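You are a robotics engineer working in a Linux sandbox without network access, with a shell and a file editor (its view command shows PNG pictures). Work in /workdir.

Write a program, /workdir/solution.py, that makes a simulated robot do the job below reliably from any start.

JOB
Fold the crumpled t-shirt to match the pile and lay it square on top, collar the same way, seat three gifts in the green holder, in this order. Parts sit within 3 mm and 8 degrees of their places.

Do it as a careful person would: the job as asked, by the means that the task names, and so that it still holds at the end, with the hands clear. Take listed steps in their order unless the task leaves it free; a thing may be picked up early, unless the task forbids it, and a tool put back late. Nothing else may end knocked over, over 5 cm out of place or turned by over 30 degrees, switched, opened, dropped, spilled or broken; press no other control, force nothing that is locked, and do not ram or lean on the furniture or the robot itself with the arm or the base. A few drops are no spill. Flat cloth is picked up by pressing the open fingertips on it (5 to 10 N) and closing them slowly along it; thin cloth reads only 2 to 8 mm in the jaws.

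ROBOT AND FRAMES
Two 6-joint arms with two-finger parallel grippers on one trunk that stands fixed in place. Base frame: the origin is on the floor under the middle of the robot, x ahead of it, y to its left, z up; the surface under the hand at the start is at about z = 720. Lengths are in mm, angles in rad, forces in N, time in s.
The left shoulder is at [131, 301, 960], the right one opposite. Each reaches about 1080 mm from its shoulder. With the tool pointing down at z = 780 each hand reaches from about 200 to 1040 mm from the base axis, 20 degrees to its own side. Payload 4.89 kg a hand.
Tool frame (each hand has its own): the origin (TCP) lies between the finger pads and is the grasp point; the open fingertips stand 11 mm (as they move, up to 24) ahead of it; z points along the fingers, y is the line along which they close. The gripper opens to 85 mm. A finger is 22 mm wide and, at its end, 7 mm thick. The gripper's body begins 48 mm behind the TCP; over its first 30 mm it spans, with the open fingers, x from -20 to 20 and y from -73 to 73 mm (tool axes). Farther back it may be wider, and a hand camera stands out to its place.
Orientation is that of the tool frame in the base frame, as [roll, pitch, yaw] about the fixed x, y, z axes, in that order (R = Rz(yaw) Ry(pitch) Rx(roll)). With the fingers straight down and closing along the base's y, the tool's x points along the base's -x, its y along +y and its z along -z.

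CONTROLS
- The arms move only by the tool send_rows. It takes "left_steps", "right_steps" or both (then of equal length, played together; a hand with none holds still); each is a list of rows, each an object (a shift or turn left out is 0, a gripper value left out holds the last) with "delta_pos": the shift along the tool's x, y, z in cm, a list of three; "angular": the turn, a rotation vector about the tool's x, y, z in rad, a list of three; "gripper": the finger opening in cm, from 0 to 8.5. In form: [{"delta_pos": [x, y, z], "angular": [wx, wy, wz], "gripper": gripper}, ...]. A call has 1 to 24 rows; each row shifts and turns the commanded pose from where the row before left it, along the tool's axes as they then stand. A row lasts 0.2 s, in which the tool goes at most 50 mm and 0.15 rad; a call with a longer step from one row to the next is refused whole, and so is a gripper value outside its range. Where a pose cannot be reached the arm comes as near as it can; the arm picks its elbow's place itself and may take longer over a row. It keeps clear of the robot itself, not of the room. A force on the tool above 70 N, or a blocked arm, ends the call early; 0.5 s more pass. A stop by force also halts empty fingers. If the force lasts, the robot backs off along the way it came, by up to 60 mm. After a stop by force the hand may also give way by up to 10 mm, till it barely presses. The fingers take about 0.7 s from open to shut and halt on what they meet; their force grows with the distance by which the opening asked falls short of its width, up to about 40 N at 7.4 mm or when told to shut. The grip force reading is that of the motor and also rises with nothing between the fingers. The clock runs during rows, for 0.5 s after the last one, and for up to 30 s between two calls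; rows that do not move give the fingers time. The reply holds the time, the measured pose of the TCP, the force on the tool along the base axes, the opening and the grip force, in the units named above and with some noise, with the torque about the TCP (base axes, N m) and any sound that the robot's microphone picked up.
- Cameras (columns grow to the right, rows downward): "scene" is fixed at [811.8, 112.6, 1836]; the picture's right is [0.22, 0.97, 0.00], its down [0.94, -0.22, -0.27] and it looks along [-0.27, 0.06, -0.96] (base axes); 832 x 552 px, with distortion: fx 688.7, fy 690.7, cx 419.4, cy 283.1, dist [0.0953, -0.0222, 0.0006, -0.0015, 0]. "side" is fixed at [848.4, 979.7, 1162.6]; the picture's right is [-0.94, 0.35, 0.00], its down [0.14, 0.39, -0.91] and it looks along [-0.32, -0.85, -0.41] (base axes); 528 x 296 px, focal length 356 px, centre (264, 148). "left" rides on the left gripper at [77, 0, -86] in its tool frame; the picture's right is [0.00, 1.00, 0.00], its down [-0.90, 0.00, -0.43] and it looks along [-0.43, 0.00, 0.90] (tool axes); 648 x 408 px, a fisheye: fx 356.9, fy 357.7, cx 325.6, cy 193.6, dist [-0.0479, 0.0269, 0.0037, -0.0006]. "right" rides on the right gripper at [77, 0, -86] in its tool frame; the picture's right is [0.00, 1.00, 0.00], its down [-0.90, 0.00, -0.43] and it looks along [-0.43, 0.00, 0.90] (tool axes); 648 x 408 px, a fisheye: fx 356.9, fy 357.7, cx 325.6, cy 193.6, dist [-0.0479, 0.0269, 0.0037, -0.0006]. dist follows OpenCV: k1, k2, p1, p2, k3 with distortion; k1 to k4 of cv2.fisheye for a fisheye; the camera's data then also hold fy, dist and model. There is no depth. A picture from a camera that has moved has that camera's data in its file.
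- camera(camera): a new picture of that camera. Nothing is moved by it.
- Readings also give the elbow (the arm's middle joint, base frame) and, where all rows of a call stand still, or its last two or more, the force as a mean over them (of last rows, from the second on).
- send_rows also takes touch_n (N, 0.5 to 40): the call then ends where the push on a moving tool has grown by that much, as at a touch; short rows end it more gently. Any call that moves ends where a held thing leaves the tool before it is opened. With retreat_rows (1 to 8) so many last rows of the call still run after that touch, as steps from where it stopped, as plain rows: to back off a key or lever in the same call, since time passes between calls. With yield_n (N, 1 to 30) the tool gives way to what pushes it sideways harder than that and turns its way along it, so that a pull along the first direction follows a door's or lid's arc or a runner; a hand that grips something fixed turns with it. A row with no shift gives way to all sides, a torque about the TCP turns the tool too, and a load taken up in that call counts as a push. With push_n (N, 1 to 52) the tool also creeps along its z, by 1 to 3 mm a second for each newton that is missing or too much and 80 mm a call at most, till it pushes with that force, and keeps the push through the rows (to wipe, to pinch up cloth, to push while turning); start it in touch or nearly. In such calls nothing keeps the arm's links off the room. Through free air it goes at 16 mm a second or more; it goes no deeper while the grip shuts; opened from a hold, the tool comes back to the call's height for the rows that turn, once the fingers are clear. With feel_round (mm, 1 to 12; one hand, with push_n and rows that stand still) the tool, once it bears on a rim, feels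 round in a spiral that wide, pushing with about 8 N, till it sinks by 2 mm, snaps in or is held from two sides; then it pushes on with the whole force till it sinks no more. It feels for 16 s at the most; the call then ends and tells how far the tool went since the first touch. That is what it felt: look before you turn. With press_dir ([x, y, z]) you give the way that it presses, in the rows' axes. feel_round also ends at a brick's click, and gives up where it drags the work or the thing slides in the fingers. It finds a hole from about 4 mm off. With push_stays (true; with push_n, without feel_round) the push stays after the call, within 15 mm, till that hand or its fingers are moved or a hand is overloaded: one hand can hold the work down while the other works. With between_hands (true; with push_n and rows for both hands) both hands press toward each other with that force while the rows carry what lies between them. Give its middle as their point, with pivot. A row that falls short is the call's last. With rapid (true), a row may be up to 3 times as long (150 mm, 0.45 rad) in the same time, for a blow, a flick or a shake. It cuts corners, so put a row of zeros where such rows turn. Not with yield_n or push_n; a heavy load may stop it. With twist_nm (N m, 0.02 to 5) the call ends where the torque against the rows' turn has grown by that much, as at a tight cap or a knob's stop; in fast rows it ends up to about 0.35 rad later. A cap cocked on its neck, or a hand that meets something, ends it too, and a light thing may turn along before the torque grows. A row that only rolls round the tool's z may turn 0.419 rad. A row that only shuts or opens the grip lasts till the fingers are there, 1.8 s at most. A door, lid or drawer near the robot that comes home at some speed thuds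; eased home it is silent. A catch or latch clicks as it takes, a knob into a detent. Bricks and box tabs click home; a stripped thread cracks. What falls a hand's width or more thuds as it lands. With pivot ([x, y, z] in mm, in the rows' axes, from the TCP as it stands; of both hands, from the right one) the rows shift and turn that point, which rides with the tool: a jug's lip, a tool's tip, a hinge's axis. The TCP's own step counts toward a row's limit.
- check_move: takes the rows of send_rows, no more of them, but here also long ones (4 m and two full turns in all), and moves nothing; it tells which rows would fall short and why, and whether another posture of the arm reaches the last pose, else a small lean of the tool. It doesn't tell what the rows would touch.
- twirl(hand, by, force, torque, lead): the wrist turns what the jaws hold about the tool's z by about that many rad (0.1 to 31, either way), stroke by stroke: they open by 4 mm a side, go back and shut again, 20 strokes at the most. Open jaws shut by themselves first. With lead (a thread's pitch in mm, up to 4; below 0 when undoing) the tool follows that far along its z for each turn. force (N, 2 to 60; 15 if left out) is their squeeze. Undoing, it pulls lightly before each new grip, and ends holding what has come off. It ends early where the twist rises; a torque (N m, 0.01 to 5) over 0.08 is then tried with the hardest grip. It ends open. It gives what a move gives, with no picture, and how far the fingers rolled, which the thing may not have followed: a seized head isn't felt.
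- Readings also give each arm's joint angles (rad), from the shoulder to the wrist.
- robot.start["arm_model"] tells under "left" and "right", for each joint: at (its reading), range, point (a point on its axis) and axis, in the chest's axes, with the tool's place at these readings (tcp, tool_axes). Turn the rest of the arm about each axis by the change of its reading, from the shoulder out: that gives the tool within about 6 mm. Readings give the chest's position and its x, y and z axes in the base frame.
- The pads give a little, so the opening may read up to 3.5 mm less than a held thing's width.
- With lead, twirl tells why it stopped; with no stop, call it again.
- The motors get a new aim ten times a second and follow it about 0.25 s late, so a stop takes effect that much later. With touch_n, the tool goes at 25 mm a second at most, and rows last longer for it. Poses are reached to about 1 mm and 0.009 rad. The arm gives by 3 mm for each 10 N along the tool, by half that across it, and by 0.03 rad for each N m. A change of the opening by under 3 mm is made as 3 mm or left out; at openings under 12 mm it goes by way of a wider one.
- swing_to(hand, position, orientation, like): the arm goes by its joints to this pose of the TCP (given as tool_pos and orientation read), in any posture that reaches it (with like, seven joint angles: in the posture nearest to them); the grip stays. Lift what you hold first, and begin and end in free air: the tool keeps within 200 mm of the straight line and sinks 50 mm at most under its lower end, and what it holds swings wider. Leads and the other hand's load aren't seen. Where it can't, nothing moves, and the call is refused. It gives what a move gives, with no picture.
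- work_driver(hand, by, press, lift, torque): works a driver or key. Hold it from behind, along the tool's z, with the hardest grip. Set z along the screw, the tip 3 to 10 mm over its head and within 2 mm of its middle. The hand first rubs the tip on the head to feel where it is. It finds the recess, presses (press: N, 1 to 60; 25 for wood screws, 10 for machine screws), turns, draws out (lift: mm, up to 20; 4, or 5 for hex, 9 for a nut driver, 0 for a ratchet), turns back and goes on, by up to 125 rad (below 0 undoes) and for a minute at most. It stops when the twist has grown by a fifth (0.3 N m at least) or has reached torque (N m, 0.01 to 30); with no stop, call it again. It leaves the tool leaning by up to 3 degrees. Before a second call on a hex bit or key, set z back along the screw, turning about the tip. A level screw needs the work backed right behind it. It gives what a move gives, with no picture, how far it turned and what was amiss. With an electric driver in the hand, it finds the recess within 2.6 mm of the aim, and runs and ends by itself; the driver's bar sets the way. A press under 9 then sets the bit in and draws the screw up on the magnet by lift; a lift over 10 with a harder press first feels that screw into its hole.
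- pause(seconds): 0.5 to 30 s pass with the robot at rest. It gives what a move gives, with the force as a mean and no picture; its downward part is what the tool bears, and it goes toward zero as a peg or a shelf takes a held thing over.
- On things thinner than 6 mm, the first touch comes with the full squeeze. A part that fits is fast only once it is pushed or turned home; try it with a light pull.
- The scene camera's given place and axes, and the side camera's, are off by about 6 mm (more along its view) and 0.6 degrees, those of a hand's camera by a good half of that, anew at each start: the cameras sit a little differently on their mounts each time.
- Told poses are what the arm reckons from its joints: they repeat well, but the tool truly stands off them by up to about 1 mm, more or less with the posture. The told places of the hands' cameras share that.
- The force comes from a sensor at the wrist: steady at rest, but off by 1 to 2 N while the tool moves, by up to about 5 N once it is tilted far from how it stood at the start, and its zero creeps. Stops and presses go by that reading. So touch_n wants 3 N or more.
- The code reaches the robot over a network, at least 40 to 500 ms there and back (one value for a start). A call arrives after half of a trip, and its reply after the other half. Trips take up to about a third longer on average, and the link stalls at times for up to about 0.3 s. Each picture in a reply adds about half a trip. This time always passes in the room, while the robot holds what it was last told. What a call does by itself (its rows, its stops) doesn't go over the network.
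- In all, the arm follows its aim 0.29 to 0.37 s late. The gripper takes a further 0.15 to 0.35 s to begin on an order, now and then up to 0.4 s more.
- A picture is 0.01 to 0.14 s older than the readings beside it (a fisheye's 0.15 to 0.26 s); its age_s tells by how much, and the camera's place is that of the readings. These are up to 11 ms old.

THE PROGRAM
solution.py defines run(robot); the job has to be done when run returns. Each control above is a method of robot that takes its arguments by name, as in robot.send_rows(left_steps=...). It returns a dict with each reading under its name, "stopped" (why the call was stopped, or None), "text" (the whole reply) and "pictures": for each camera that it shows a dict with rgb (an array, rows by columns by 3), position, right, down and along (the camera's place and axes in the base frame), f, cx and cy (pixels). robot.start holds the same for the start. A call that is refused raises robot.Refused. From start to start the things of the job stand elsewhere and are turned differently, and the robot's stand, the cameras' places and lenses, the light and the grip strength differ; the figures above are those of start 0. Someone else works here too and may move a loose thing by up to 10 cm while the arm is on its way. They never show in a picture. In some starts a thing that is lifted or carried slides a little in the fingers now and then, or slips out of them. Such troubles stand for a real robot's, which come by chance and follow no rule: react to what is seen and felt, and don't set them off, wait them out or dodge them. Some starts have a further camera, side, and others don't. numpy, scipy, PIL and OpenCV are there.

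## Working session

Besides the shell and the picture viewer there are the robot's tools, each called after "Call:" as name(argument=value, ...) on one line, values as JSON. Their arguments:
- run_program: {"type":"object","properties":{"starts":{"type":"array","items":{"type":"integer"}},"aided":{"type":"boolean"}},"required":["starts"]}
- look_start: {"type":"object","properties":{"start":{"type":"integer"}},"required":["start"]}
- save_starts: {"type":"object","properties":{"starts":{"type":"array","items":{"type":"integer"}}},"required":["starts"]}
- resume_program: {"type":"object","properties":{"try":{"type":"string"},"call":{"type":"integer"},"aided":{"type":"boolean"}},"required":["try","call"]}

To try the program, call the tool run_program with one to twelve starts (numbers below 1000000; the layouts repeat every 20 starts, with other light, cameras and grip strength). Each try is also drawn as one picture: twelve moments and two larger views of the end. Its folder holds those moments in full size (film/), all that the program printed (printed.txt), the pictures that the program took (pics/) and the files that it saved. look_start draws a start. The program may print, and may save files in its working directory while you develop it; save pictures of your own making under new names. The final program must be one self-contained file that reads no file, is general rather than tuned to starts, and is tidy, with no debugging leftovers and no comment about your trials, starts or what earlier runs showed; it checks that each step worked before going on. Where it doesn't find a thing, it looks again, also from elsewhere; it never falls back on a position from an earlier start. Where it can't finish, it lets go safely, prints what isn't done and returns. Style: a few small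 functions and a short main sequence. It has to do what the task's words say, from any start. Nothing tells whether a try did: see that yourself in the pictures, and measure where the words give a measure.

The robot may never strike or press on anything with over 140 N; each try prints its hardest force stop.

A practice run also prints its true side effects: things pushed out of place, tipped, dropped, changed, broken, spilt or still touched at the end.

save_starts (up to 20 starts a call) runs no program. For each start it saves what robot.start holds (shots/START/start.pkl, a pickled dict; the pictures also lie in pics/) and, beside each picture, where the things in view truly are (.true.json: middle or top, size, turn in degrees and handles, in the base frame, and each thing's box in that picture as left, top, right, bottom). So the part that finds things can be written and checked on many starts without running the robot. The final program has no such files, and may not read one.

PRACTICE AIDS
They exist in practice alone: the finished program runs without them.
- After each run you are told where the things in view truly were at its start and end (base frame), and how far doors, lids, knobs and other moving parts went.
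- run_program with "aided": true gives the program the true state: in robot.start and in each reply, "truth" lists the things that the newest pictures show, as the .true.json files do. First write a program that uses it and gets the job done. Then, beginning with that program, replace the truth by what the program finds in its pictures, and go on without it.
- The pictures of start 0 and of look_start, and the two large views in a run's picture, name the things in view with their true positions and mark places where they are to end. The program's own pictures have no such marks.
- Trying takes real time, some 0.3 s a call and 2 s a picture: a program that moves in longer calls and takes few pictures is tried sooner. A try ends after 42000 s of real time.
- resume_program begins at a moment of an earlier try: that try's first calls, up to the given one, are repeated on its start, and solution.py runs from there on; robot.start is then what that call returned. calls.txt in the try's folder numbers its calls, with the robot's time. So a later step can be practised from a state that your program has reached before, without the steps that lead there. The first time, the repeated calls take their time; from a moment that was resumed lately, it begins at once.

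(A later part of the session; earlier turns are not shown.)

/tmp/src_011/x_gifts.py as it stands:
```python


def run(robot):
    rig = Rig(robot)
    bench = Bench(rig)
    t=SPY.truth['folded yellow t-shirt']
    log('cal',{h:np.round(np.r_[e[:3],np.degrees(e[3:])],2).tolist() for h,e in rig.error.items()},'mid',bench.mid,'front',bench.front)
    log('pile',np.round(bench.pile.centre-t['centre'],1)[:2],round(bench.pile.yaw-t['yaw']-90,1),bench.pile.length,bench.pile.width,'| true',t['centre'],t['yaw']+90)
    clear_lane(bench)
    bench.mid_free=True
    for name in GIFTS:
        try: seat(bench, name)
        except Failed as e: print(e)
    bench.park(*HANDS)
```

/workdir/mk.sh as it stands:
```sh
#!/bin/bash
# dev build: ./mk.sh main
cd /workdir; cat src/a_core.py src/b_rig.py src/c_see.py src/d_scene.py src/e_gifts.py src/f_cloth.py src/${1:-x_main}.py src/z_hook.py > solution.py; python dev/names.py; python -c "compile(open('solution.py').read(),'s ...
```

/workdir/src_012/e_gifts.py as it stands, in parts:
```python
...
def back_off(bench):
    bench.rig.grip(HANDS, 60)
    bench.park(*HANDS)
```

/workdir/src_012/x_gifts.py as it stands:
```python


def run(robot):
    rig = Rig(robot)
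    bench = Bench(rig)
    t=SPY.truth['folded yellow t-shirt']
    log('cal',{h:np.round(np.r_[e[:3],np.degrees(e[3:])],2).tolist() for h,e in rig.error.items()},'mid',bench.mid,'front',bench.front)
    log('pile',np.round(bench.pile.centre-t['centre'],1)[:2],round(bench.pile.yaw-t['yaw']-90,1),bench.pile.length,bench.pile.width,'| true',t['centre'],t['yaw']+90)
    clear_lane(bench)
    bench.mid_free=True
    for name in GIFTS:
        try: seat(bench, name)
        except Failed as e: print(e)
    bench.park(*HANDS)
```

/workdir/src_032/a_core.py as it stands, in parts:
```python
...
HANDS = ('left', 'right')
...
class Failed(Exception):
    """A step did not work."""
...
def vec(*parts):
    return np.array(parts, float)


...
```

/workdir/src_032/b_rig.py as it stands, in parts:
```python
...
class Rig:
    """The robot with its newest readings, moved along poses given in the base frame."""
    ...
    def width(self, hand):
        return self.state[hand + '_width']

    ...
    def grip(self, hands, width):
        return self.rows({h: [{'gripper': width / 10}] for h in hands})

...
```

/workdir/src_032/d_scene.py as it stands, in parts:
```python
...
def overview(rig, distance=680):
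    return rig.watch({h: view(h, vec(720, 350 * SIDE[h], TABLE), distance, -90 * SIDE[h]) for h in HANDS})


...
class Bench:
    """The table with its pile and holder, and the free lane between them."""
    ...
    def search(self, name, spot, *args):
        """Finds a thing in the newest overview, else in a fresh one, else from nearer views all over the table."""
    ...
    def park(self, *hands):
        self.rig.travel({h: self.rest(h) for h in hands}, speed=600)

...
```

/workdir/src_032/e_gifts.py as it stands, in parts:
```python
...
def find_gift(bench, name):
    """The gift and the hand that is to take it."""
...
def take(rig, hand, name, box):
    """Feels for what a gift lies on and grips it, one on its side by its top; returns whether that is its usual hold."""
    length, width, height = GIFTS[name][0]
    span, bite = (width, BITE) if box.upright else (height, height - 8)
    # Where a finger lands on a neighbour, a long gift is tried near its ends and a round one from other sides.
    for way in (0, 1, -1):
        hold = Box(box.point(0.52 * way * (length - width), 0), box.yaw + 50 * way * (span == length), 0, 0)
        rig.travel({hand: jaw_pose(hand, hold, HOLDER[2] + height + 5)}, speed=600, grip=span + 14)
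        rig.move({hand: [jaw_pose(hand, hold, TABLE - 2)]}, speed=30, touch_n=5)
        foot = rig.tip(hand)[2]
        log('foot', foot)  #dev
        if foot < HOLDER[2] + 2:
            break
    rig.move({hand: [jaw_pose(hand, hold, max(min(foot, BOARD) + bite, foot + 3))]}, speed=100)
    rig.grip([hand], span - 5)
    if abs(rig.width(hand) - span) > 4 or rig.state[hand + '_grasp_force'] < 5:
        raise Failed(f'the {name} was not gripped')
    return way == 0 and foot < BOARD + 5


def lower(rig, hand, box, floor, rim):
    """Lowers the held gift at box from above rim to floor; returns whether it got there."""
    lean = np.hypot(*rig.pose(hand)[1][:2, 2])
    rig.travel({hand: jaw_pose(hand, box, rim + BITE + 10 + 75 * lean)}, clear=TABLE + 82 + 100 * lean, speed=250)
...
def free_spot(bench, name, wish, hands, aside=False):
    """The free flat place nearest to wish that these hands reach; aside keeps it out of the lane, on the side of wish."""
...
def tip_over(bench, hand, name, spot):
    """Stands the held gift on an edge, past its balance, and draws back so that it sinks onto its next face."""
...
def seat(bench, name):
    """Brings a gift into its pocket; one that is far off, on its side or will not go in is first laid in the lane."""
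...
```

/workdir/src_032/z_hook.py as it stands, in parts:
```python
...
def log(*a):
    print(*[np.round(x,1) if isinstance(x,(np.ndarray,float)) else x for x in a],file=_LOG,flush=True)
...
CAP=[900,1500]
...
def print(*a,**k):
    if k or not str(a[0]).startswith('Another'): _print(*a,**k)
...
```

View /workdir/view/a.png

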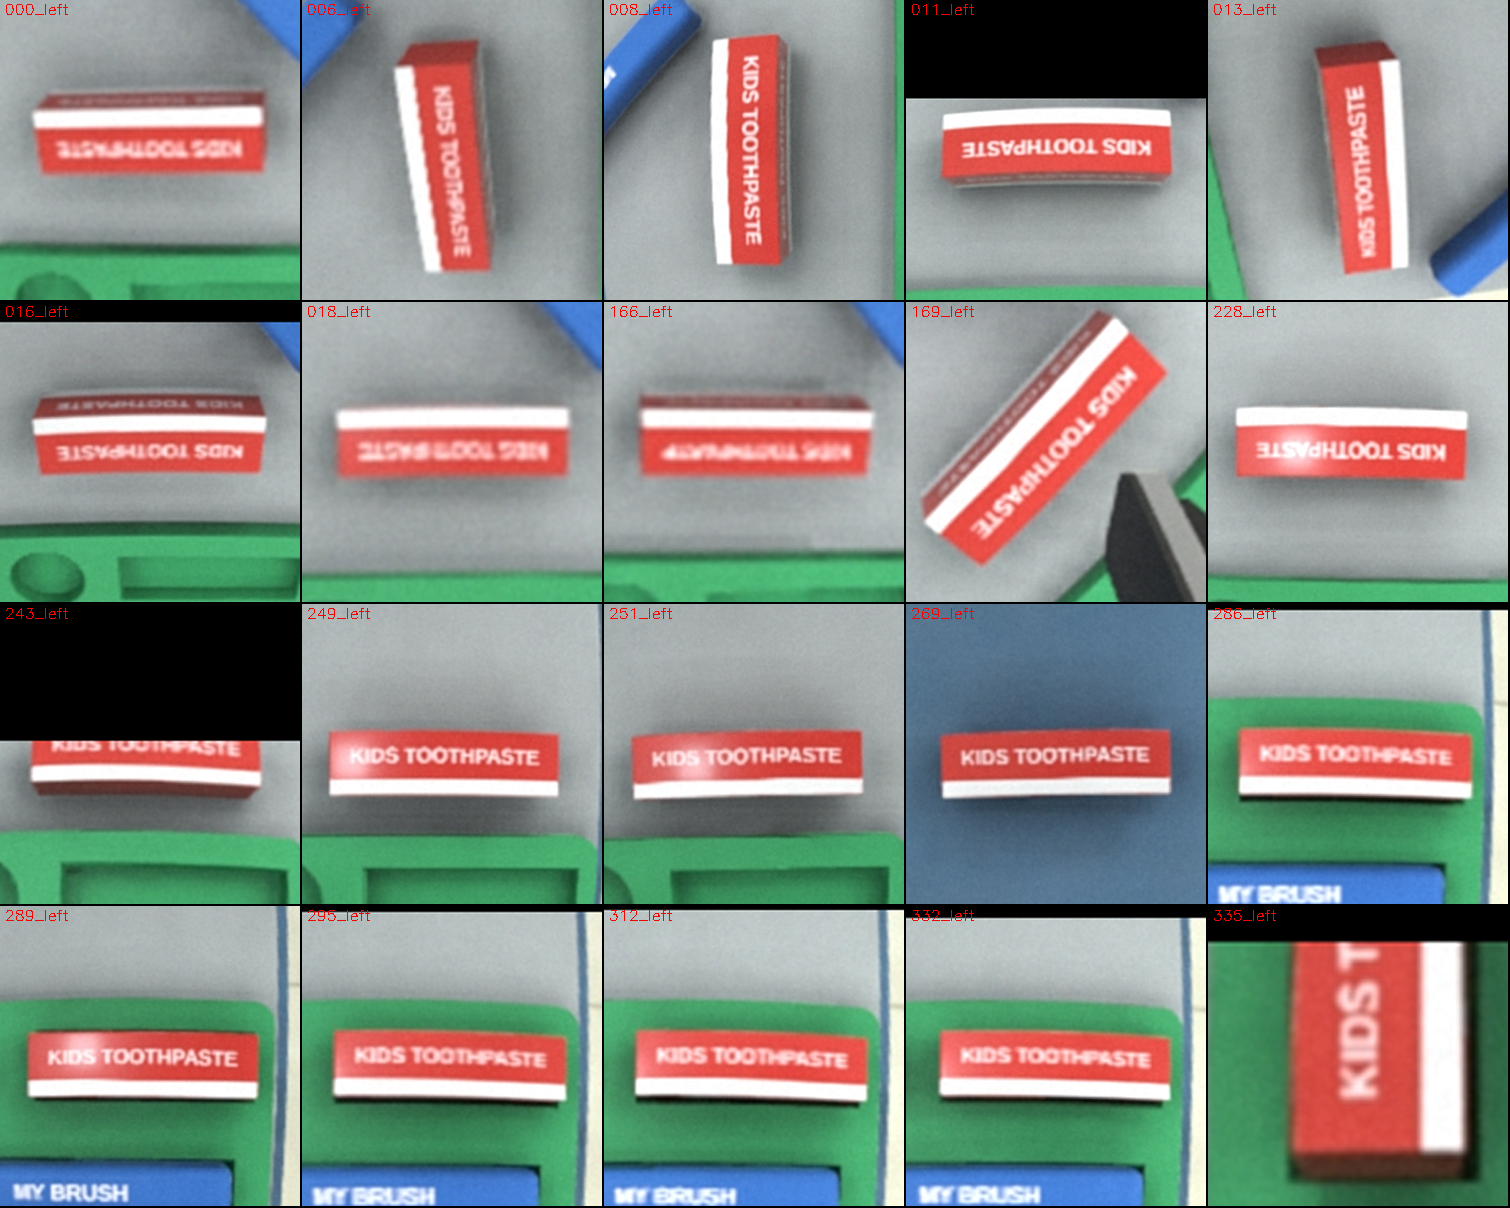

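```bash
cd /workdir && cat src/z_hook.py | head -70; ls runs | sed 's/_start.*//' | uniq -c | tr '\n' ' '; f=$(ls -d runs/022_start* | head -1); grep -n -A14 'gift toothpaste' $f/printed.txt | cut -c1-220 | head -50
```

```text
# ================= development hook (not part of the final program)
import time as _time, pickle as _pickle, inspect as _inspect, traceback as _tb
_LOG=open('log.txt','w')
def log(*a):
    print(*[np.round(x,1) if isinstance(x,(np.ndarray,float)) else x for x in a],file=_LOG,flush=True)
_KEYS=('tool_pos','orientation','ft_force','wrist_torque','width','grasp_force','joint angles','elbow')
class Spy:
    def __init__(s,robot):
        s._r=robot; s.start=robot.start; s.Refused=robot.Refused; s.n=0; s.t0=_time.time(); s.last=robot.start
        s.truth={}; s._take(robot.start)
        s.number=int(__import__('os').getcwd().split('start')[-1]) if 'start' in __import__('os').getcwd() else 0; s.layout=s.number%20
        log('start',s.number,_time.ctime())
    def _take(s,r):
        for t in sorted(r.get('truth',[]),key=lambda t:t['centre'][2]):
            if t['name'].startswith('folded') and t['centre'][2]<750: continue
            s.truth[t['name']]=t
    def __getattr__(s,name):
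        def call(**k):
            who=[f.function for f in _inspect.stack()[1:] if f.filename==_inspect.stack()[0].filename]
            who='/'.join(w for w in who[::-1] if w not in ('run','_run','rows','move','go','look','grip','travel','watch','<dictcomp>','<listcomp>','<lambda>','<genexpr>','attempt','__init__'))
            try: r=getattr(s._r,name)(**k)
            except s.Refused as e: log('REFUSED',who,e); raise
            s.n+=1; s._take(r)
            I=lambda v:' '.join(f'{x:.0f}' for x in v)
            msg=f"#{s.n} {who} {'CAM '+k['camera'] if name=='camera' else ''}"
            if 'left_tool_pos' in r:
                s.last=r; msg+=f"T{_time.time()-s.t0:.0f} c{r['clock']} {(r['stopped'] or '')[:90]}"
                for h in HANDS:
                    if h+'_steps' in k or k.get('hand')==h: msg+=f" {h[0].upper()}[{I(r[h+'_tool_pos'])}] F[{I(r[h+'_ft_force'])}] w{r[h+'_width']} g{r[h+'_grasp_force']:.0f}"
                extra=[l for l in r['text'].split('\n') if l and not l.startswith(tuple(h+'_'+x for h in HANDS for x in _KEYS)+('chest','clock','stopped','stops so far','left joints allow','right joints allow','left_mean','right_mean'))]
                if extra: msg+=' !! '+' '.join(extra)[:240]
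            t=next((t for t in r.get('truth',[]) if t['name']=='yellow t-shirt' and 'own_corners' in t),None)
            if t and (name=='camera'): msg+=' | '+' | '.join(I(c) for c in t['own_corners'])+f" | n {I(t['neck'])} o{t['lies_open']} top{t['top_z']:.0f}"
            if name=='camera':
                _pickle.dump(dict(pic=r['pictures'][k['camera']],truth=dict(s.truth),who=who,cam=k['camera'],error=RIG.error.get(k['camera']),state={a:b for a,b in s.last.items() if a.startswith(HANDS)}),open(f'p_{s.n:03d}.pkl','wb'))
            log(msg)
            return r
        return call
_init=Rig.__init__
def _new(s,r):
    global RIG; RIG=s; _init(s,r)
Rig.__init__=_new
Failed.__init__=lambda s,m:(Exception.__init__(s,m),log('FAILED:',m))[0]
_run=run
CAP=[900,1500]
_B=Bench.__init__
def _b(s,r):
    _B(s,r); log('mid',s.mid,'front',s.front,'pile',s.pile.centre,s.pile.yaw)
Bench.__init__=_b
_print=print
def print(*a,**k):
    if k or not str(a[0]).startswith('Another'): _print(*a,**k)
def run(robot):
    global SPY
    SPY=Spy(robot)
    try: _run(SPY)
    except Exception: log(_tb.format_exc()); print(_tb.format_exc()[-80:])
    log('end',_time.ctime())
      1 002       3 003      12 004       6 005      12 006      12 007      10 008       8 009      12 010      12 011      12 012       4 013       3 014      12 015       5 016       4 017      12 018       6 022      12 023       1 024       1 025       1 026       1 027       1 028       1 029       1 030      12 031      12 032 
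```

```bash
cd /workdir && cat src/x_gifts.py; cat dev/cl.py
```

```text
def run(robot):
    global CAP
    CAP[1]=520
    rig = Rig(robot)
    bench = Bench(rig)
    mode=SPY.number//20%3
    names=list(GIFTS)
    if mode==0:   # roll on its side
        name=names[2]; hand,box=find_gift(bench,name); take(rig,hand,name,box)
        p=vec(bench.front+50,bench.mid+(130 if hand=='left' else -140),TABLE+24); rot=down(0,78)
        rig.travel({hand:(p-18*rot[:,2]+5*UP,rot)},speed=200); rig.grip([hand],60); rig.go({hand:[(p-50*rot[:,2]+30*UP,rot),(p-50*rot[:,2]+120*UP,rot)]})
        names=names[2:]
    if mode==1:   # brush right beside the paste
        _,other=find_gift(bench,names[1]); hand,box=find_gift(bench,names[0]); take(rig,hand,names[0],box)
        s=-np.sign(other.across[0]); set_down(bench,hand,names[0],Box(other.point(0,s*52),other.yaw,0,0))
        rig.grip([hand],0); g=lambda v,z:jaw_pose(hand,Box(other.point(0,s*v),other.yaw,0,0),z)
        rig.travel({hand:g(82,735)}); rig.move({hand:[g(55,735)]},speed=20); rig.go({hand:[g(65,800)]})
        names=names[:2]
    if mode==2:
        # jam the roll on purpose
        name=names[2]; pocket=find_pocket(bench,name); hand,box=find_gift(bench,name); take(rig,hand,name,box)
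        insert(rig,hand,pocket); let_go(rig,hand,name); log('foot jam',sits_low(rig,hand,name,pocket))
        names=names[2:]
    for name in names:
        try: seat(bench, name)
        except Failed as e: print(e)
    bench.park(*HANDS)
exec(open('/workdir/dev/ld.py').read()); mods('a_core','b_rig','c_see','d_scene','e_gifts','f_cloth',G=globals())
import lay,re
log=lambda *a:None
def rgbplan(cams,centre,half,z):
    p=Plan([{**c,'tint':c['rgb'].astype(np.float32)} for c in cams],centre,half,z); return p,np.ascontiguousarray(np.uint8(p.tint))
def px(plan,p): return tuple(int(v) for v in (np.array(p)-plan.origin)[1::-1])
def groups(run,who='survey'):
    out=[]
    for d in pics(run,who):
        if out and out[-1][-1]['n']==d['n']-1: out[-1].append(d)
        else: out.append([d])
    return out
def info(run):
    m=re.search(r'^mid (\S+) front (\S+)',open(f'/workdir/runs/{run}/log.txt').read(),re.M); return float(m[2]),float(m[1])
def tile(ds,centre,half,size,z=724,name='',marks=()):
    plan,im=rgbplan([cam_of(d) for d in ds],centre,half,z); k=size/(2*half)
    im=np.ascontiguousarray(cv2.resize(im[::-1,::-1],(size,size),interpolation=cv2.INTER_AREA))
    P=lambda p:tuple(int((2*half-v)*k) for v in px(plan,p))
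    t=ds[-1]['truth'].get('yellow t-shirt')
    if t and 'own_corners' in t:
        for c,p in zip('0123n',t['own_corners']+[t['neck']]): x,y=P(p); cv2.circle(im,(x,y),2,(255,0,0),-1); cv2.putText(im,c,(x+2,y-2),0,.4,(255,0,0),1)
    for a,b in marks: cv2.line(im,P(a),P(b),(0,0,255),1)
    return label(im,name or f"{ds[0]['n']} {ds[0]['who'].split('/')[-2]}")
def story(run,size=300,skip=0):
    f,m=info(run); return [tile(g,vec(f+240,m),300,size,name=f"{run[9:]} #{g[0]['n']} {g[0]['who'].split('/')[-2]}") for g in groups(run)[skip:]]
```

```bash
cd /workdir && python - <<'E'
import glob,re,numpy as np
rows=[]
for f in sorted(glob.glob('runs/0[12]*/log.txt')):
    name=None; W={}
    L=open(f).read().split('\n')
    for i,l in enumerate(L):
        m=re.match(r'gift (toothbrush case|toothpaste|sticker roll) \[(.*?)\] (\S+) (\S+) (\S+) (True|False)',l)
        if m: name=m[1]; bw=float(m[5]); bl=float(m[4])
        if name and 'seat/take' in l and (i+1<len(L) and 'seat/take' not in L[i+1] and not L[i+1].startswith('foot')):
            m=re.search(r' ([LR])\[.*w([\d.]+) g(\d+)',l)
            if m: W.setdefault(name,[]).append((m[1],float(m[2]),int(m[3]),round(bw,1),round(bl)))
        if name and l.startswith('foot top'): W.setdefault(name,[]).append(float(l.split()[-1]))
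    if 'toothpaste' in W: print(f[5:-8],W['toothpaste'],'| brush',[w[1] if isinstance(w,tuple) else w for w in W.get('toothbrush case',[])])
E
```

```text
010_start105 [('L', 29.5, 16, 22.6, 100), ('L', 29.5, 16, 22.4, 99), ('L', 29.5, 16, 21.8, 98)] | brush [25.2, 24.0, 19.2, 24.0, 24.0, 24.0, 24.0, 24.0, 24.0, 24.0]
010_start107 [('L', 29.6, 20, 22.6, 100), ('L', 29.6, 17, 21.6, 98), ('L', 29.6, 20, 21.8, 97), ('L', 29.6, 17, 21.6, 97), ('L', 29.6, 20, 21.8, 97), ('L', 29.6, 17, 22.0, 97)] | brush [24.0, 24.0, 24.0, 24.0, 24.0, 24.0, 24.0, 24.0, 24.0, 24.0]
010_start113 [('L', 29.2, 28, 22.8, 100), ('L', 29.2, 26, 22.2, 97), ('L', 29.2, 25, 22.3, 97), ('L', 29.2, 26, 21.9, 96)] | brush [23.9, 23.9, 23.9, 23.9, 23.9, 23.9, 23.9, 23.9, 23.9, 23.9]
010_start118 [('L', 29.7, 20, 21.5, 100), ('L', 29.1, 21, 21.7, 96), ('L', 29.1, 21, 21.6, 96)] | brush [24.0, 24.0, 24.0, 24.0, 24.0, 24.0, 24.0, 24.0, 24.0, 24.0]
010_start60 [('L', 29.1, 23, 22.8, 100), ('L', 27.2, 28, 25.8, 97), ('L', 27.6, 10, 20.4, 100), ('L', 27.6, 9, 24.8, 94), ('L', 27.6, 9, 19.9, 101)] | brush [24.0, 24.0, 24.0, 24.0, 24.0, 24.0, 24.0, 24.0, 24.0, 24.0]
010_start61 [('L', 29.7, 17, 22.7, 100), ('L', 29.7, 16, 21.6, 97), ('L', 29.7, 17, 21.0, 98)] | brush [24.1, 24.1, 24.1, 24.1, 24.1, 24.1, 24.1, 24.1, 24.1, 24.1]
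010_start66 [('L', 29.7, 20, 22.2, 99), ('L', 29.7, 19, 21.6, 96), ('L', 29.7, 18, 21.0, 97)] | brush [24.1, 24.1, 24.1, 24.1, 24.1, 24.1, 24.1, 24.1, 24.1, 24.1]
010_start71 [('L', 29.7, 21, 21.9, 100), ('L', 29.7, 21, 21.4, 97), ('L', 29.7, 22, 21.5, 96), ('L', 29.7, 22, 22.1, 96)] | brush [21.9, 24.0, 24.0, 24.0, 24.0, 24.0, 24.0, 24.0, 24.0, 24.0]
010_start74 [('L', 29.2, 27, 21.9, 100), ('L', 29.2, 28, 21.9, 98), ('L', 29.2, 28, 21.0, 98), ('L', 29.6, 27, 21.7, 97), ('L', 29.2, 28, 21.6, 96), ('L', 29.2, 28, 21.8, 96)] | brush [24.2, 24.2, 24.2, 24.2, 24.2, 24.2, 24.2, 24.2, 24.2, 24.2]
010_start77 [('L', 29.7, 14, 22.1, 99), ('L', 29.7, 14, 21.8, 96), ('L', 29.7, 13, 21.8, 97)] | brush [24.1, 24.1, 24.1, 24.1, 24.1, 24.1, 24.1, 24.1, 24.1, 24.1]
010_start82 [('L', 29.7, 16, 21.8, 97), ('L', 29.7, 17, 21.9, 97), ('L', 29.7, 17, 21.4, 98), ('L', 29.7, 17, 21.8, 98)] | brush [23.9, 23.9, 23.9, 23.9, 23.9, 23.9, 23.9, 23.9, 23.9, 23.9]
011_start120 [('L', 29.6, 20, 22.7, 100), ('L', 29.6, 18, 21.7, 96), ('L', 29.3, 21, 20.9, 96), ('L', 29.6, 18, 21.9, 97)] | brush [24.1, 24.1, 24.1, 24.1, 24.1, 24.1, 24.1, 24.1, 24.1, 24.1]
011_start121 [('L', 29.7, 18, 22.8, 100), ('L', 29.7, 18, 21.0, 97)] | brush [24.0]
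011_start122 [('L', 29.6, 19, 21.0, 97), ('L', 29.6, 20, 23.5, 107), ('L', 29.6, 20, 21.9, 100), ('L', 29.6, 20, 21.0, 97), ('L', 29.6, 20, 22.4, 99), ('L', 29.2, 20, 21.7, 97), ('L', 29.6, 20, 21.9, 100), ('L', 29.6, 19, 21.7, 97), ('L', 29.6, 19, 22.4, 99), ('L', 29.6, 20, 21.0, 98)] | brush [24.0]
011_start123 [('L', 29.6, 17, 21.9, 101), ('L', 29.6, 17, 21.5, 96), ('L', 29.6, 17, 21.9, 97), ('L', 29.1, 17, 21.0, 97), ('L', 29.6, 17, 21.9, 96), ('L', 29.1, 17, 21.8, 96), ('L', 29.6, 17, 21.6, 96), ('L', 29.6, 17, 21.9, 97), ('L', 29.1, 17, 22.1, 96), ('L', 29.6, 17, 21.8, 97)] | brush [24.0, 24.0]
011_start126 [('L', 29.1, 26, 22.8, 100), ('R', 29.6, 23, 22.1, 98), ('L', 29.1, 23, 21.9, 100), ('R', 29.1, 23, 21.7, 98), ('L', 29.6, 23, 21.9, 101), ('R', 29.6, 22, 21.9, 98), ('L', 29.1, 24, 21.9, 100), ('R', 29.6, 23, 21.7, 98), ('R', 29.6, 23, 22.3, 99), ('L', 29.1, 23, 22.5, 100)] | brush [24.0]
011_start127 [('L', 29.5, 18, 21.9, 100), ('L', 29.5, 19, 21.8, 97), ('L', 30.5, 22, 23.4, 103), ('L', 29.5, 18, 25.4, 102), ('L', 29.5, 19, 21.0, 102), ('L', 29.5, 16, 20.9, 97), ('L', 29.5, 19, 21.0, 97), ('L', 29.5, 19, 21.4, 97), ('L', 29.5, 18, 21.3, 97), ('L', 29.5, 19, 20.9, 97)] | brush [24.0]
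011_start131 [('L', 29.6, 16, 22.4, 99), ('L', 29.6, 17, 21.8, 97), ('L', 29.6, 16, 21.0, 97)] | brush [21.8, 21.8, 21.8, 24.2, 24.2, 24.2, 24.2, 24.2, 24.2, 24.2]
011_start133 [('L', 29.3, 23, 22.5, 100), ('R', 29.3, 23, 21.9, 99), ('L', 29.3, 22, 22.4, 100), ('L', 29.3, 23, 23.0, 100), ('L', 29.3, 23, 21.9, 99), ('R', 29.3, 23, 22.1, 99)] | brush [24.1, 24.1, 24.1, 24.1, 24.1, 24.1, 24.1, 24.1, 24.1, 24.1]
011_start137 [('L', 29.5, 22, 21.9, 101), ('L', 29.5, 21, 21.6, 98), ('L', 29.5, 22, 21.6, 98), ('L', 29.5, 21, 21.7, 97), ('L', 29.5, 23, 21.8, 98), ('L', 29.5, 22, 21.0, 98), ('L', 29.5, 21, 22.0, 98), ('L', 29.5, 22, 21.8, 97), ('L', 29.5, 21, 21.6, 99), ('L', 29.5, 21, 21.7, 97)] | brush [23.9]
011_start138 [('L', 29.7, 25, 22.3, 100)] | brush [24.1, 24.1, 24.1, 24.1, 24.1, 24.1]
011_start139 [('L', 29.6, 18, 22.4, 100), ('L', 29.6, 19, 21.7, 98)] | brush [24.0, 24.0]
012_start140 [('L', 29.1, 25, 22.8, 100)] | brush [24.0]
012_start141 [('L', 29.6, 28, 22.7, 100)] | brush [23.9]
012_start142 [('L', 29.1, 28, 22.6, 100)] | brush [24.0]
012_start143 [('L', 29.6, 17, 22.6, 100)] | brush [18.7, 18.7, 24.2]
012_start146 [('L', 29.6, 16, 22.5, 100), ('L', 29.2, 18, 22.6, 100)] | brush [24.0, 24.0]
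012_start147 [('L', 29.5, 23, 22.5, 99)] | brush [24.0, 24.0]
012_start148 [('L', 29.6, 18, 22.6, 100)] | brush [24.0]
012_start151 [('L', 25.2, 0, 22.4, 99), ('L', 29.5, 22, 23.2, 99)] | brush [16.4, 16.7, 17.3, 16.7, 16.4, 16.7, 16.7, 16.7, 17.3, 16.7, 16.7, 16.7]
012_start153 [('L', 29.2, 19, 22.9, 100)] | brush [24.0]
012_start154 [('L', 29.6, 15, 22.5, 100)] | brush [24.0]
012_start157 [('L', 29.5, 15, 22.3, 100), ('L', 29.5, 16, 21.8, 96)] | brush [24.0]
012_start159 [('L', 29.6, 17, 22.7, 100)] | brush [23.9]
013_start160 [('L', 28.8, 23, 22.2, 100)] | brush [24.0]
013_start165 [('L', 29.6, 18, 21.9, 101)] | brush [25.2]
013_start171 [('L', 29.5, 14, 22.3, 100)] | brush [22.1, 24.0, 24.0, 24.0, 22.1, 24.0]
013_start191 [('L', 29.3, 26, 21.9, 100)] | brush [22.0, 24.1, 24.1, 24.1, 22.0, 22.0, 24.1]
015_start261 [('L', 29.5, 19, 22.9, 101)] | brush [23.9]
015_start264 [('L', 29.6, 25, 22.6, 100)] | brush [17.2, 17.2, 16.9, 16.9, 17.2, 17.9, 22.1, 23.9]
015_start265 [('L', 29.7, 17, 22.7, 99)] | brush [25.2]
015_start269 [('L', 29.7, 16, 22.4, 100)] | brush [24.0]
015_start270 [('L', 29.1, 21, 21.9, 100)] | brush [24.0]
015_start271 [('L', 29.7, 18, 22.4, 99)] | brush [22.0, 24.1, 22.0, 24.1]
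015_start272 [('L', 29.2, 25, 22.5, 100)] | brush [24.0]
015_start275 [('L', 29.4, 22, 22.0, 101)] | brush [23.9]
015_start276 [('L', 29.0, 24, 22.6, 101)] | brush [24.1]
015_start277 [('L', 29.5, 18, 22.0, 100)] | brush [24.0]
015_start278 [('L', 29.7, 20, 22.0, 101)] | brush [24.0]
015_start279 [('L', 29.6, 18, 22.2, 100)] | brush [24.0]
017_start390 [('L', 29.7, 17, 21.7, 100), -0.6] | brush [24.0, 24.0, -0.7]
017_start397 [('L', 29.3, 25, 22.4, 99), 0.2] | brush [24.0, 24.0, -0.0]
018_start482 [('L', 29.6, 15, 22.0, 100), 0.2] | brush [24.0, 0.3]
018_start483 [('L', 25.2, 0, 22.0, 100), ('L', 29.1, 24, 22.3, 100), -1.1] | brush [24.0, -1.1]
018_start484 [('L', 29.6, 16, 22.7, 101), 0.1] | brush [24.0, 0.1]
018_start486 [('L', 29.1, 25, 22.7, 100), -0.2] | brush [24.0, -0.1]
018_start487 [('L', 29.2, 29, 22.0, 101), 0.1] | brush [23.9, 0.5]
018_start488 [('L', 29.5, 24, 22.9, 100), 0.3] | brush [24.1, 0.3]
018_start491 [('L', 29.6, 18, 22.5, 99), -0.1] | brush [22.1, 23.9, 22.1, 23.9, 0.3]
018_start493 [('L', 29.6, 16, 22.9, 101), 0.5] | brush [24.1, 0.4]
018_start494 [('L', 29.6, 18, 22.5, 100), 0.4] | brush [23.9, 23.9, 0.2]
018_start497 [('L', 29.4, 20, 22.2, 100), ('L', 29.4, 22, 22.6, 102), ('L', 29.4, 21, 21.7, 98), -0.0] | brush [24.0, 0.1]
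018_start499 [('L', 29.1, 26, 22.6, 100), -0.4] | brush [24.0, -0.4]
022_start480 [('L', 29.2, 22, 23.0, 101), 0.5] | brush [24.0, 0.3]
022_start504 [('L', 29.6, 20, 22.9, 100), 1.3, ('L', 29.6, 21, 23.9, 107), ('L', 29.2, 21, 22.1, 97), ('L', 29.2, 20, 22.4, 98), ('L', 29.2, 20, 21.9, 97), -0.4] | brush [24.1, -0.2]
022_start506 [('L', 29.2, 25, 22.4, 99), -1.0] | brush [23.9, -1.0]
022_start508 [('L', 29.5, 17, 22.8, 100), -0.2] | brush [24.0, 0.1]
022_start513 [('L', 29.6, 20, 22.8, 100), 0.4] | brush [23.9, 0.3]
022_start528 [('L', 29.6, 18, 22.7, 100), -0.1] | brush [24.1, 24.1, -0.1]
```

```bash
cd /workdir && python - <<'E'
p='src/e_gifts.py'; s=open(p).read()
s=s.replace("""        raise Failed(f'the {name} was not gripped')
    return way == 0""","""        raise Failed(f'the {name} was not gripped')
    # The toothpaste's sides are printed like its top, so only their width tells that one of them is up.
    if name == 'toothpaste' and box.upright and rig.width(hand) < width - 1.7:
        box.upright = False
        rig.grip([hand], span + 14)
        return take(rig, hand, name, box)
    return way == 0""")
open(p,'w').write(s)
E
cat > src/x_paste.py <<'E'


def run(robot):
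    global CAP
    CAP[1]=600
    rig = Rig(robot)
    bench = Bench(rig)
    name='toothpaste'
    for k in range(1+SPY.number//20%3):
        bench.cams=overview(rig)
        hand,box=find_gift(bench,name); box.upright=False
        spot=free_spot(bench,name,vec(bench.front+120,30),HANDS) or box
        try:
            take(rig,hand,name,box); tip_over(bench,hand,name,spot)
        except Failed: bench.back_off()
        log('TIPPED',k)
    try: seat(bench,name)
    except Failed as e: print(e)
    bench.park(*HANDS)
E
./mk.sh x_paste; python -c "print([(s,1+s//20%3) for s in (4203,4227,4255,4269,4290,4316)])"
```

```text
undefined []
unused ['do_shirt']
[(4203, 1), (4227, 2), (4255, 3), (4269, 1), (4290, 2), (4316, 3)]
```

Call:
run_program(starts=[4203,4227,4255,4269], aided=true)

```text
start 4203: the program ran to its end; ended at 249 s after 133 calls; force stops 0; side effects: none; picture: runs/033_start4203/film.png
truly, at the start (base frame, mm): yellow t-shirt middle [707.0, 5.0, 742.0], its own corners (two of the hem, then the upper outer ends) [[656.0, -18.0, 723.0], [711.0, 11.0, 722.0], [740.0, -56.0, 721.0], [663.0, 121.0, 721.0]], the middle of its top edge [753.0, 41.0, 722.0], 22% lying open; toothbrush case middle [520.0, 326.0, 736.0], turned -110.0 degrees; toothpaste middle [645.0, 372.0, 742.0], turned -90.0 degrees; sticker roll middle [602.0, -353.0, 741.0], turned 119.0 degrees; gift board middle [690.0, 372.0, 724.0], turned -90.0 degrees; gift holder middle [770.0, 372.0, 735.0], turned -90.0 degrees; t-shirt board middle [765.0, -290.0, 724.0], turned -89.0 degrees; folded yellow t-shirt middle [813.0, -292.0, 759.0], turned -88.0 degrees; folded yellow t-shirt middle [811.0, -288.0, 738.0], turned -91.0 degrees
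truly, at the end (base frame, mm): yellow t-shirt middle [707.0, 5.0, 742.0], its own corners (two of the hem, then the upper outer ends) [[656.0, -18.0, 723.0], [711.0, 11.0, 722.0], [740.0, -56.0, 721.0], [663.0, 121.0, 721.0]], the middle of its top edge [753.0, 41.0, 722.0], 22% lying open; toothbrush case middle [520.0, 326.0, 736.0], turned -109.0 degrees; toothpaste middle [742.0, 404.0, 747.0], turned -90.0 degrees; sticker roll middle [602.0, -353.0, 741.0], turned 119.0 degrees; gift board middle [690.0, 372.0, 724.0], turned -90.0 degrees

start 4227: the program ran to its end; ended at 614 s after 329 calls; force stops 0; side effects: none; picture: runs/033_start4227/film.png
truly, at the start (base frame, mm): yellow t-shirt middle [757.0, -45.0, 742.0], its own corners (two of the hem, then the upper outer ends) [[706.0, -68.0, 723.0], [761.0, -39.0, 722.0], [790.0, -106.0, 721.0], [713.0, 71.0, 721.0]], the middle of its top edge [802.0, -9.0, 722.0], 22% lying open; toothbrush case middle [603.0, 328.0, 739.0], turned 108.0 degrees; toothpaste middle [695.0, 322.0, 742.0], turned -90.0 degrees; sticker roll middle [635.0, -287.0, 741.0], turned -2.0 degrees; gift board middle [740.0, 322.0, 724.0], turned -90.0 degrees; gift holder middle [820.0, 322.0, 735.0], turned -90.0 degrees
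truly, at the end (base frame, mm): yellow t-shirt middle [757.0, -45.0, 742.0], its own corners (two of the hem, then the upper outer ends) [[706.0, -68.0, 723.0], [761.0, -39.0, 722.0], [790.0, -106.0, 721.0], [713.0, 71.0, 721.0]], the middle of its top edge [802.0, -9.0, 722.0], 22% lying open; toothbrush case middle [603.0, 328.0, 739.0], turned 108.0 degrees; toothpaste middle [617.0, 76.0, 734.0], turned -90.0 degrees; sticker roll middle [635.0, -287.0, 741.0], turned -2.0 degrees; gift board middle [740.0, 322.0, 724.0], turned -90.0 degrees
the toothpaste is not in its pocket

start 4255: the program ran to its end; ended at 289 s after 138 calls; force stops 0; side effects: none; picture: runs/033_start4255/film.png
truly, at the start (base frame, mm): yellow t-shirt middle [757.0, 5.0, 742.0], its own corners (two of the hem, then the upper outer ends) [[706.0, -18.0, 723.0], [761.0, 11.0, 722.0], [790.0, -56.0, 721.0], [713.0, 121.0, 721.0]], the middle of its top edge [803.0, 41.0, 722.0], 22% lying open; toothbrush case middle [602.0, 399.0, 739.0], turned -139.0 degrees; toothpaste middle [695.0, 372.0, 742.0], turned -90.0 degrees; sticker roll middle [608.0, -427.0, 741.0], turned -153.0 degrees; gift board middle [740.0, 372.0, 724.0], turned -90.0 degrees; gift holder middle [820.0, 372.0, 735.0], turned -90.0 degrees; t-shirt board middle [755.0, -320.0, 724.0], turned -83.0 degrees; folded yellow t-shirt middle [803.0, -317.0, 759.0], turned -82.0 degrees; folded yellow t-shirt middle [803.0, -309.0, 738.0], turned -85.0 degrees
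truly, at the end (base frame, mm): yellow t-shirt middle [757.0, 5.0, 742.0], its own corners (two of the hem, then the upper outer ends) [[706.0, -18.0, 723.0], [761.0, 11.0, 722.0], [790.0, -56.0, 721.0], [713.0, 121.0, 721.0]], the middle of its top edge [803.0, 41.0, 722.0], 22% lying open; toothbrush case middle [602.0, 399.0, 739.0], turned -139.0 degrees; toothpaste middle [792.0, 405.0, 747.0], turned -90.0 degrees; sticker roll middle [608.0, -427.0, 741.0], turned -153.0 degrees; gift board middle [740.0, 372.0, 724.0], turned -90.0 degrees; t-shirt board middle [755.0, -320.0, 724.0], turned -83.0 degrees; folded yellow t-shirt middle [803.0, -317.0, 759.0], turned -82.0 degrees

start 4269: the program ran to its end; ended at 624 s after 278 calls; force stops 0; side effects: none; picture: runs/033_start4269/film.png
truly, at the start (base frame, mm): yellow t-shirt middle [707.0, -45.0, 742.0], its own corners (two of the hem, then the upper outer ends) [[656.0, -68.0, 723.0], [711.0, -39.0, 722.0], [740.0, -106.0, 721.0], [663.0, 71.0, 721.0]], the middle of its top edge [752.0, -9.0, 722.0], 22% lying open; toothbrush case middle [558.0, 394.0, 739.0], turned -12.0 degrees; toothpaste middle [668.0, 365.0, 742.0], turned 88.0 degrees; sticker roll middle [598.0, -293.0, 741.0], turned 2.0 degrees; gift board middle [690.0, 322.0, 724.0], turned -90.0 degrees; gift holder middle [770.0, 322.0, 735.0], turned -90.0 degrees
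truly, at the end (base frame, mm): yellow t-shirt middle [707.0, -45.0, 742.0], its own corners (two of the hem, then the upper outer ends) [[656.0, -68.0, 723.0], [711.0, -39.0, 722.0], [740.0, -106.0, 721.0], [663.0, 71.0, 721.0]], the middle of its top edge [752.0, -9.0, 722.0], 22% lying open; toothbrush case middle [558.0, 394.0, 739.0], turned -12.0 degrees; toothpaste middle [542.0, -58.0, 734.0], turned 89.0 degrees; sticker roll middle [598.0, -293.0, 741.0], turned 2.0 degrees; gift board middle [690.0, 322.0, 724.0], turned -90.0 degrees
the toothpaste is not in its pocket
```

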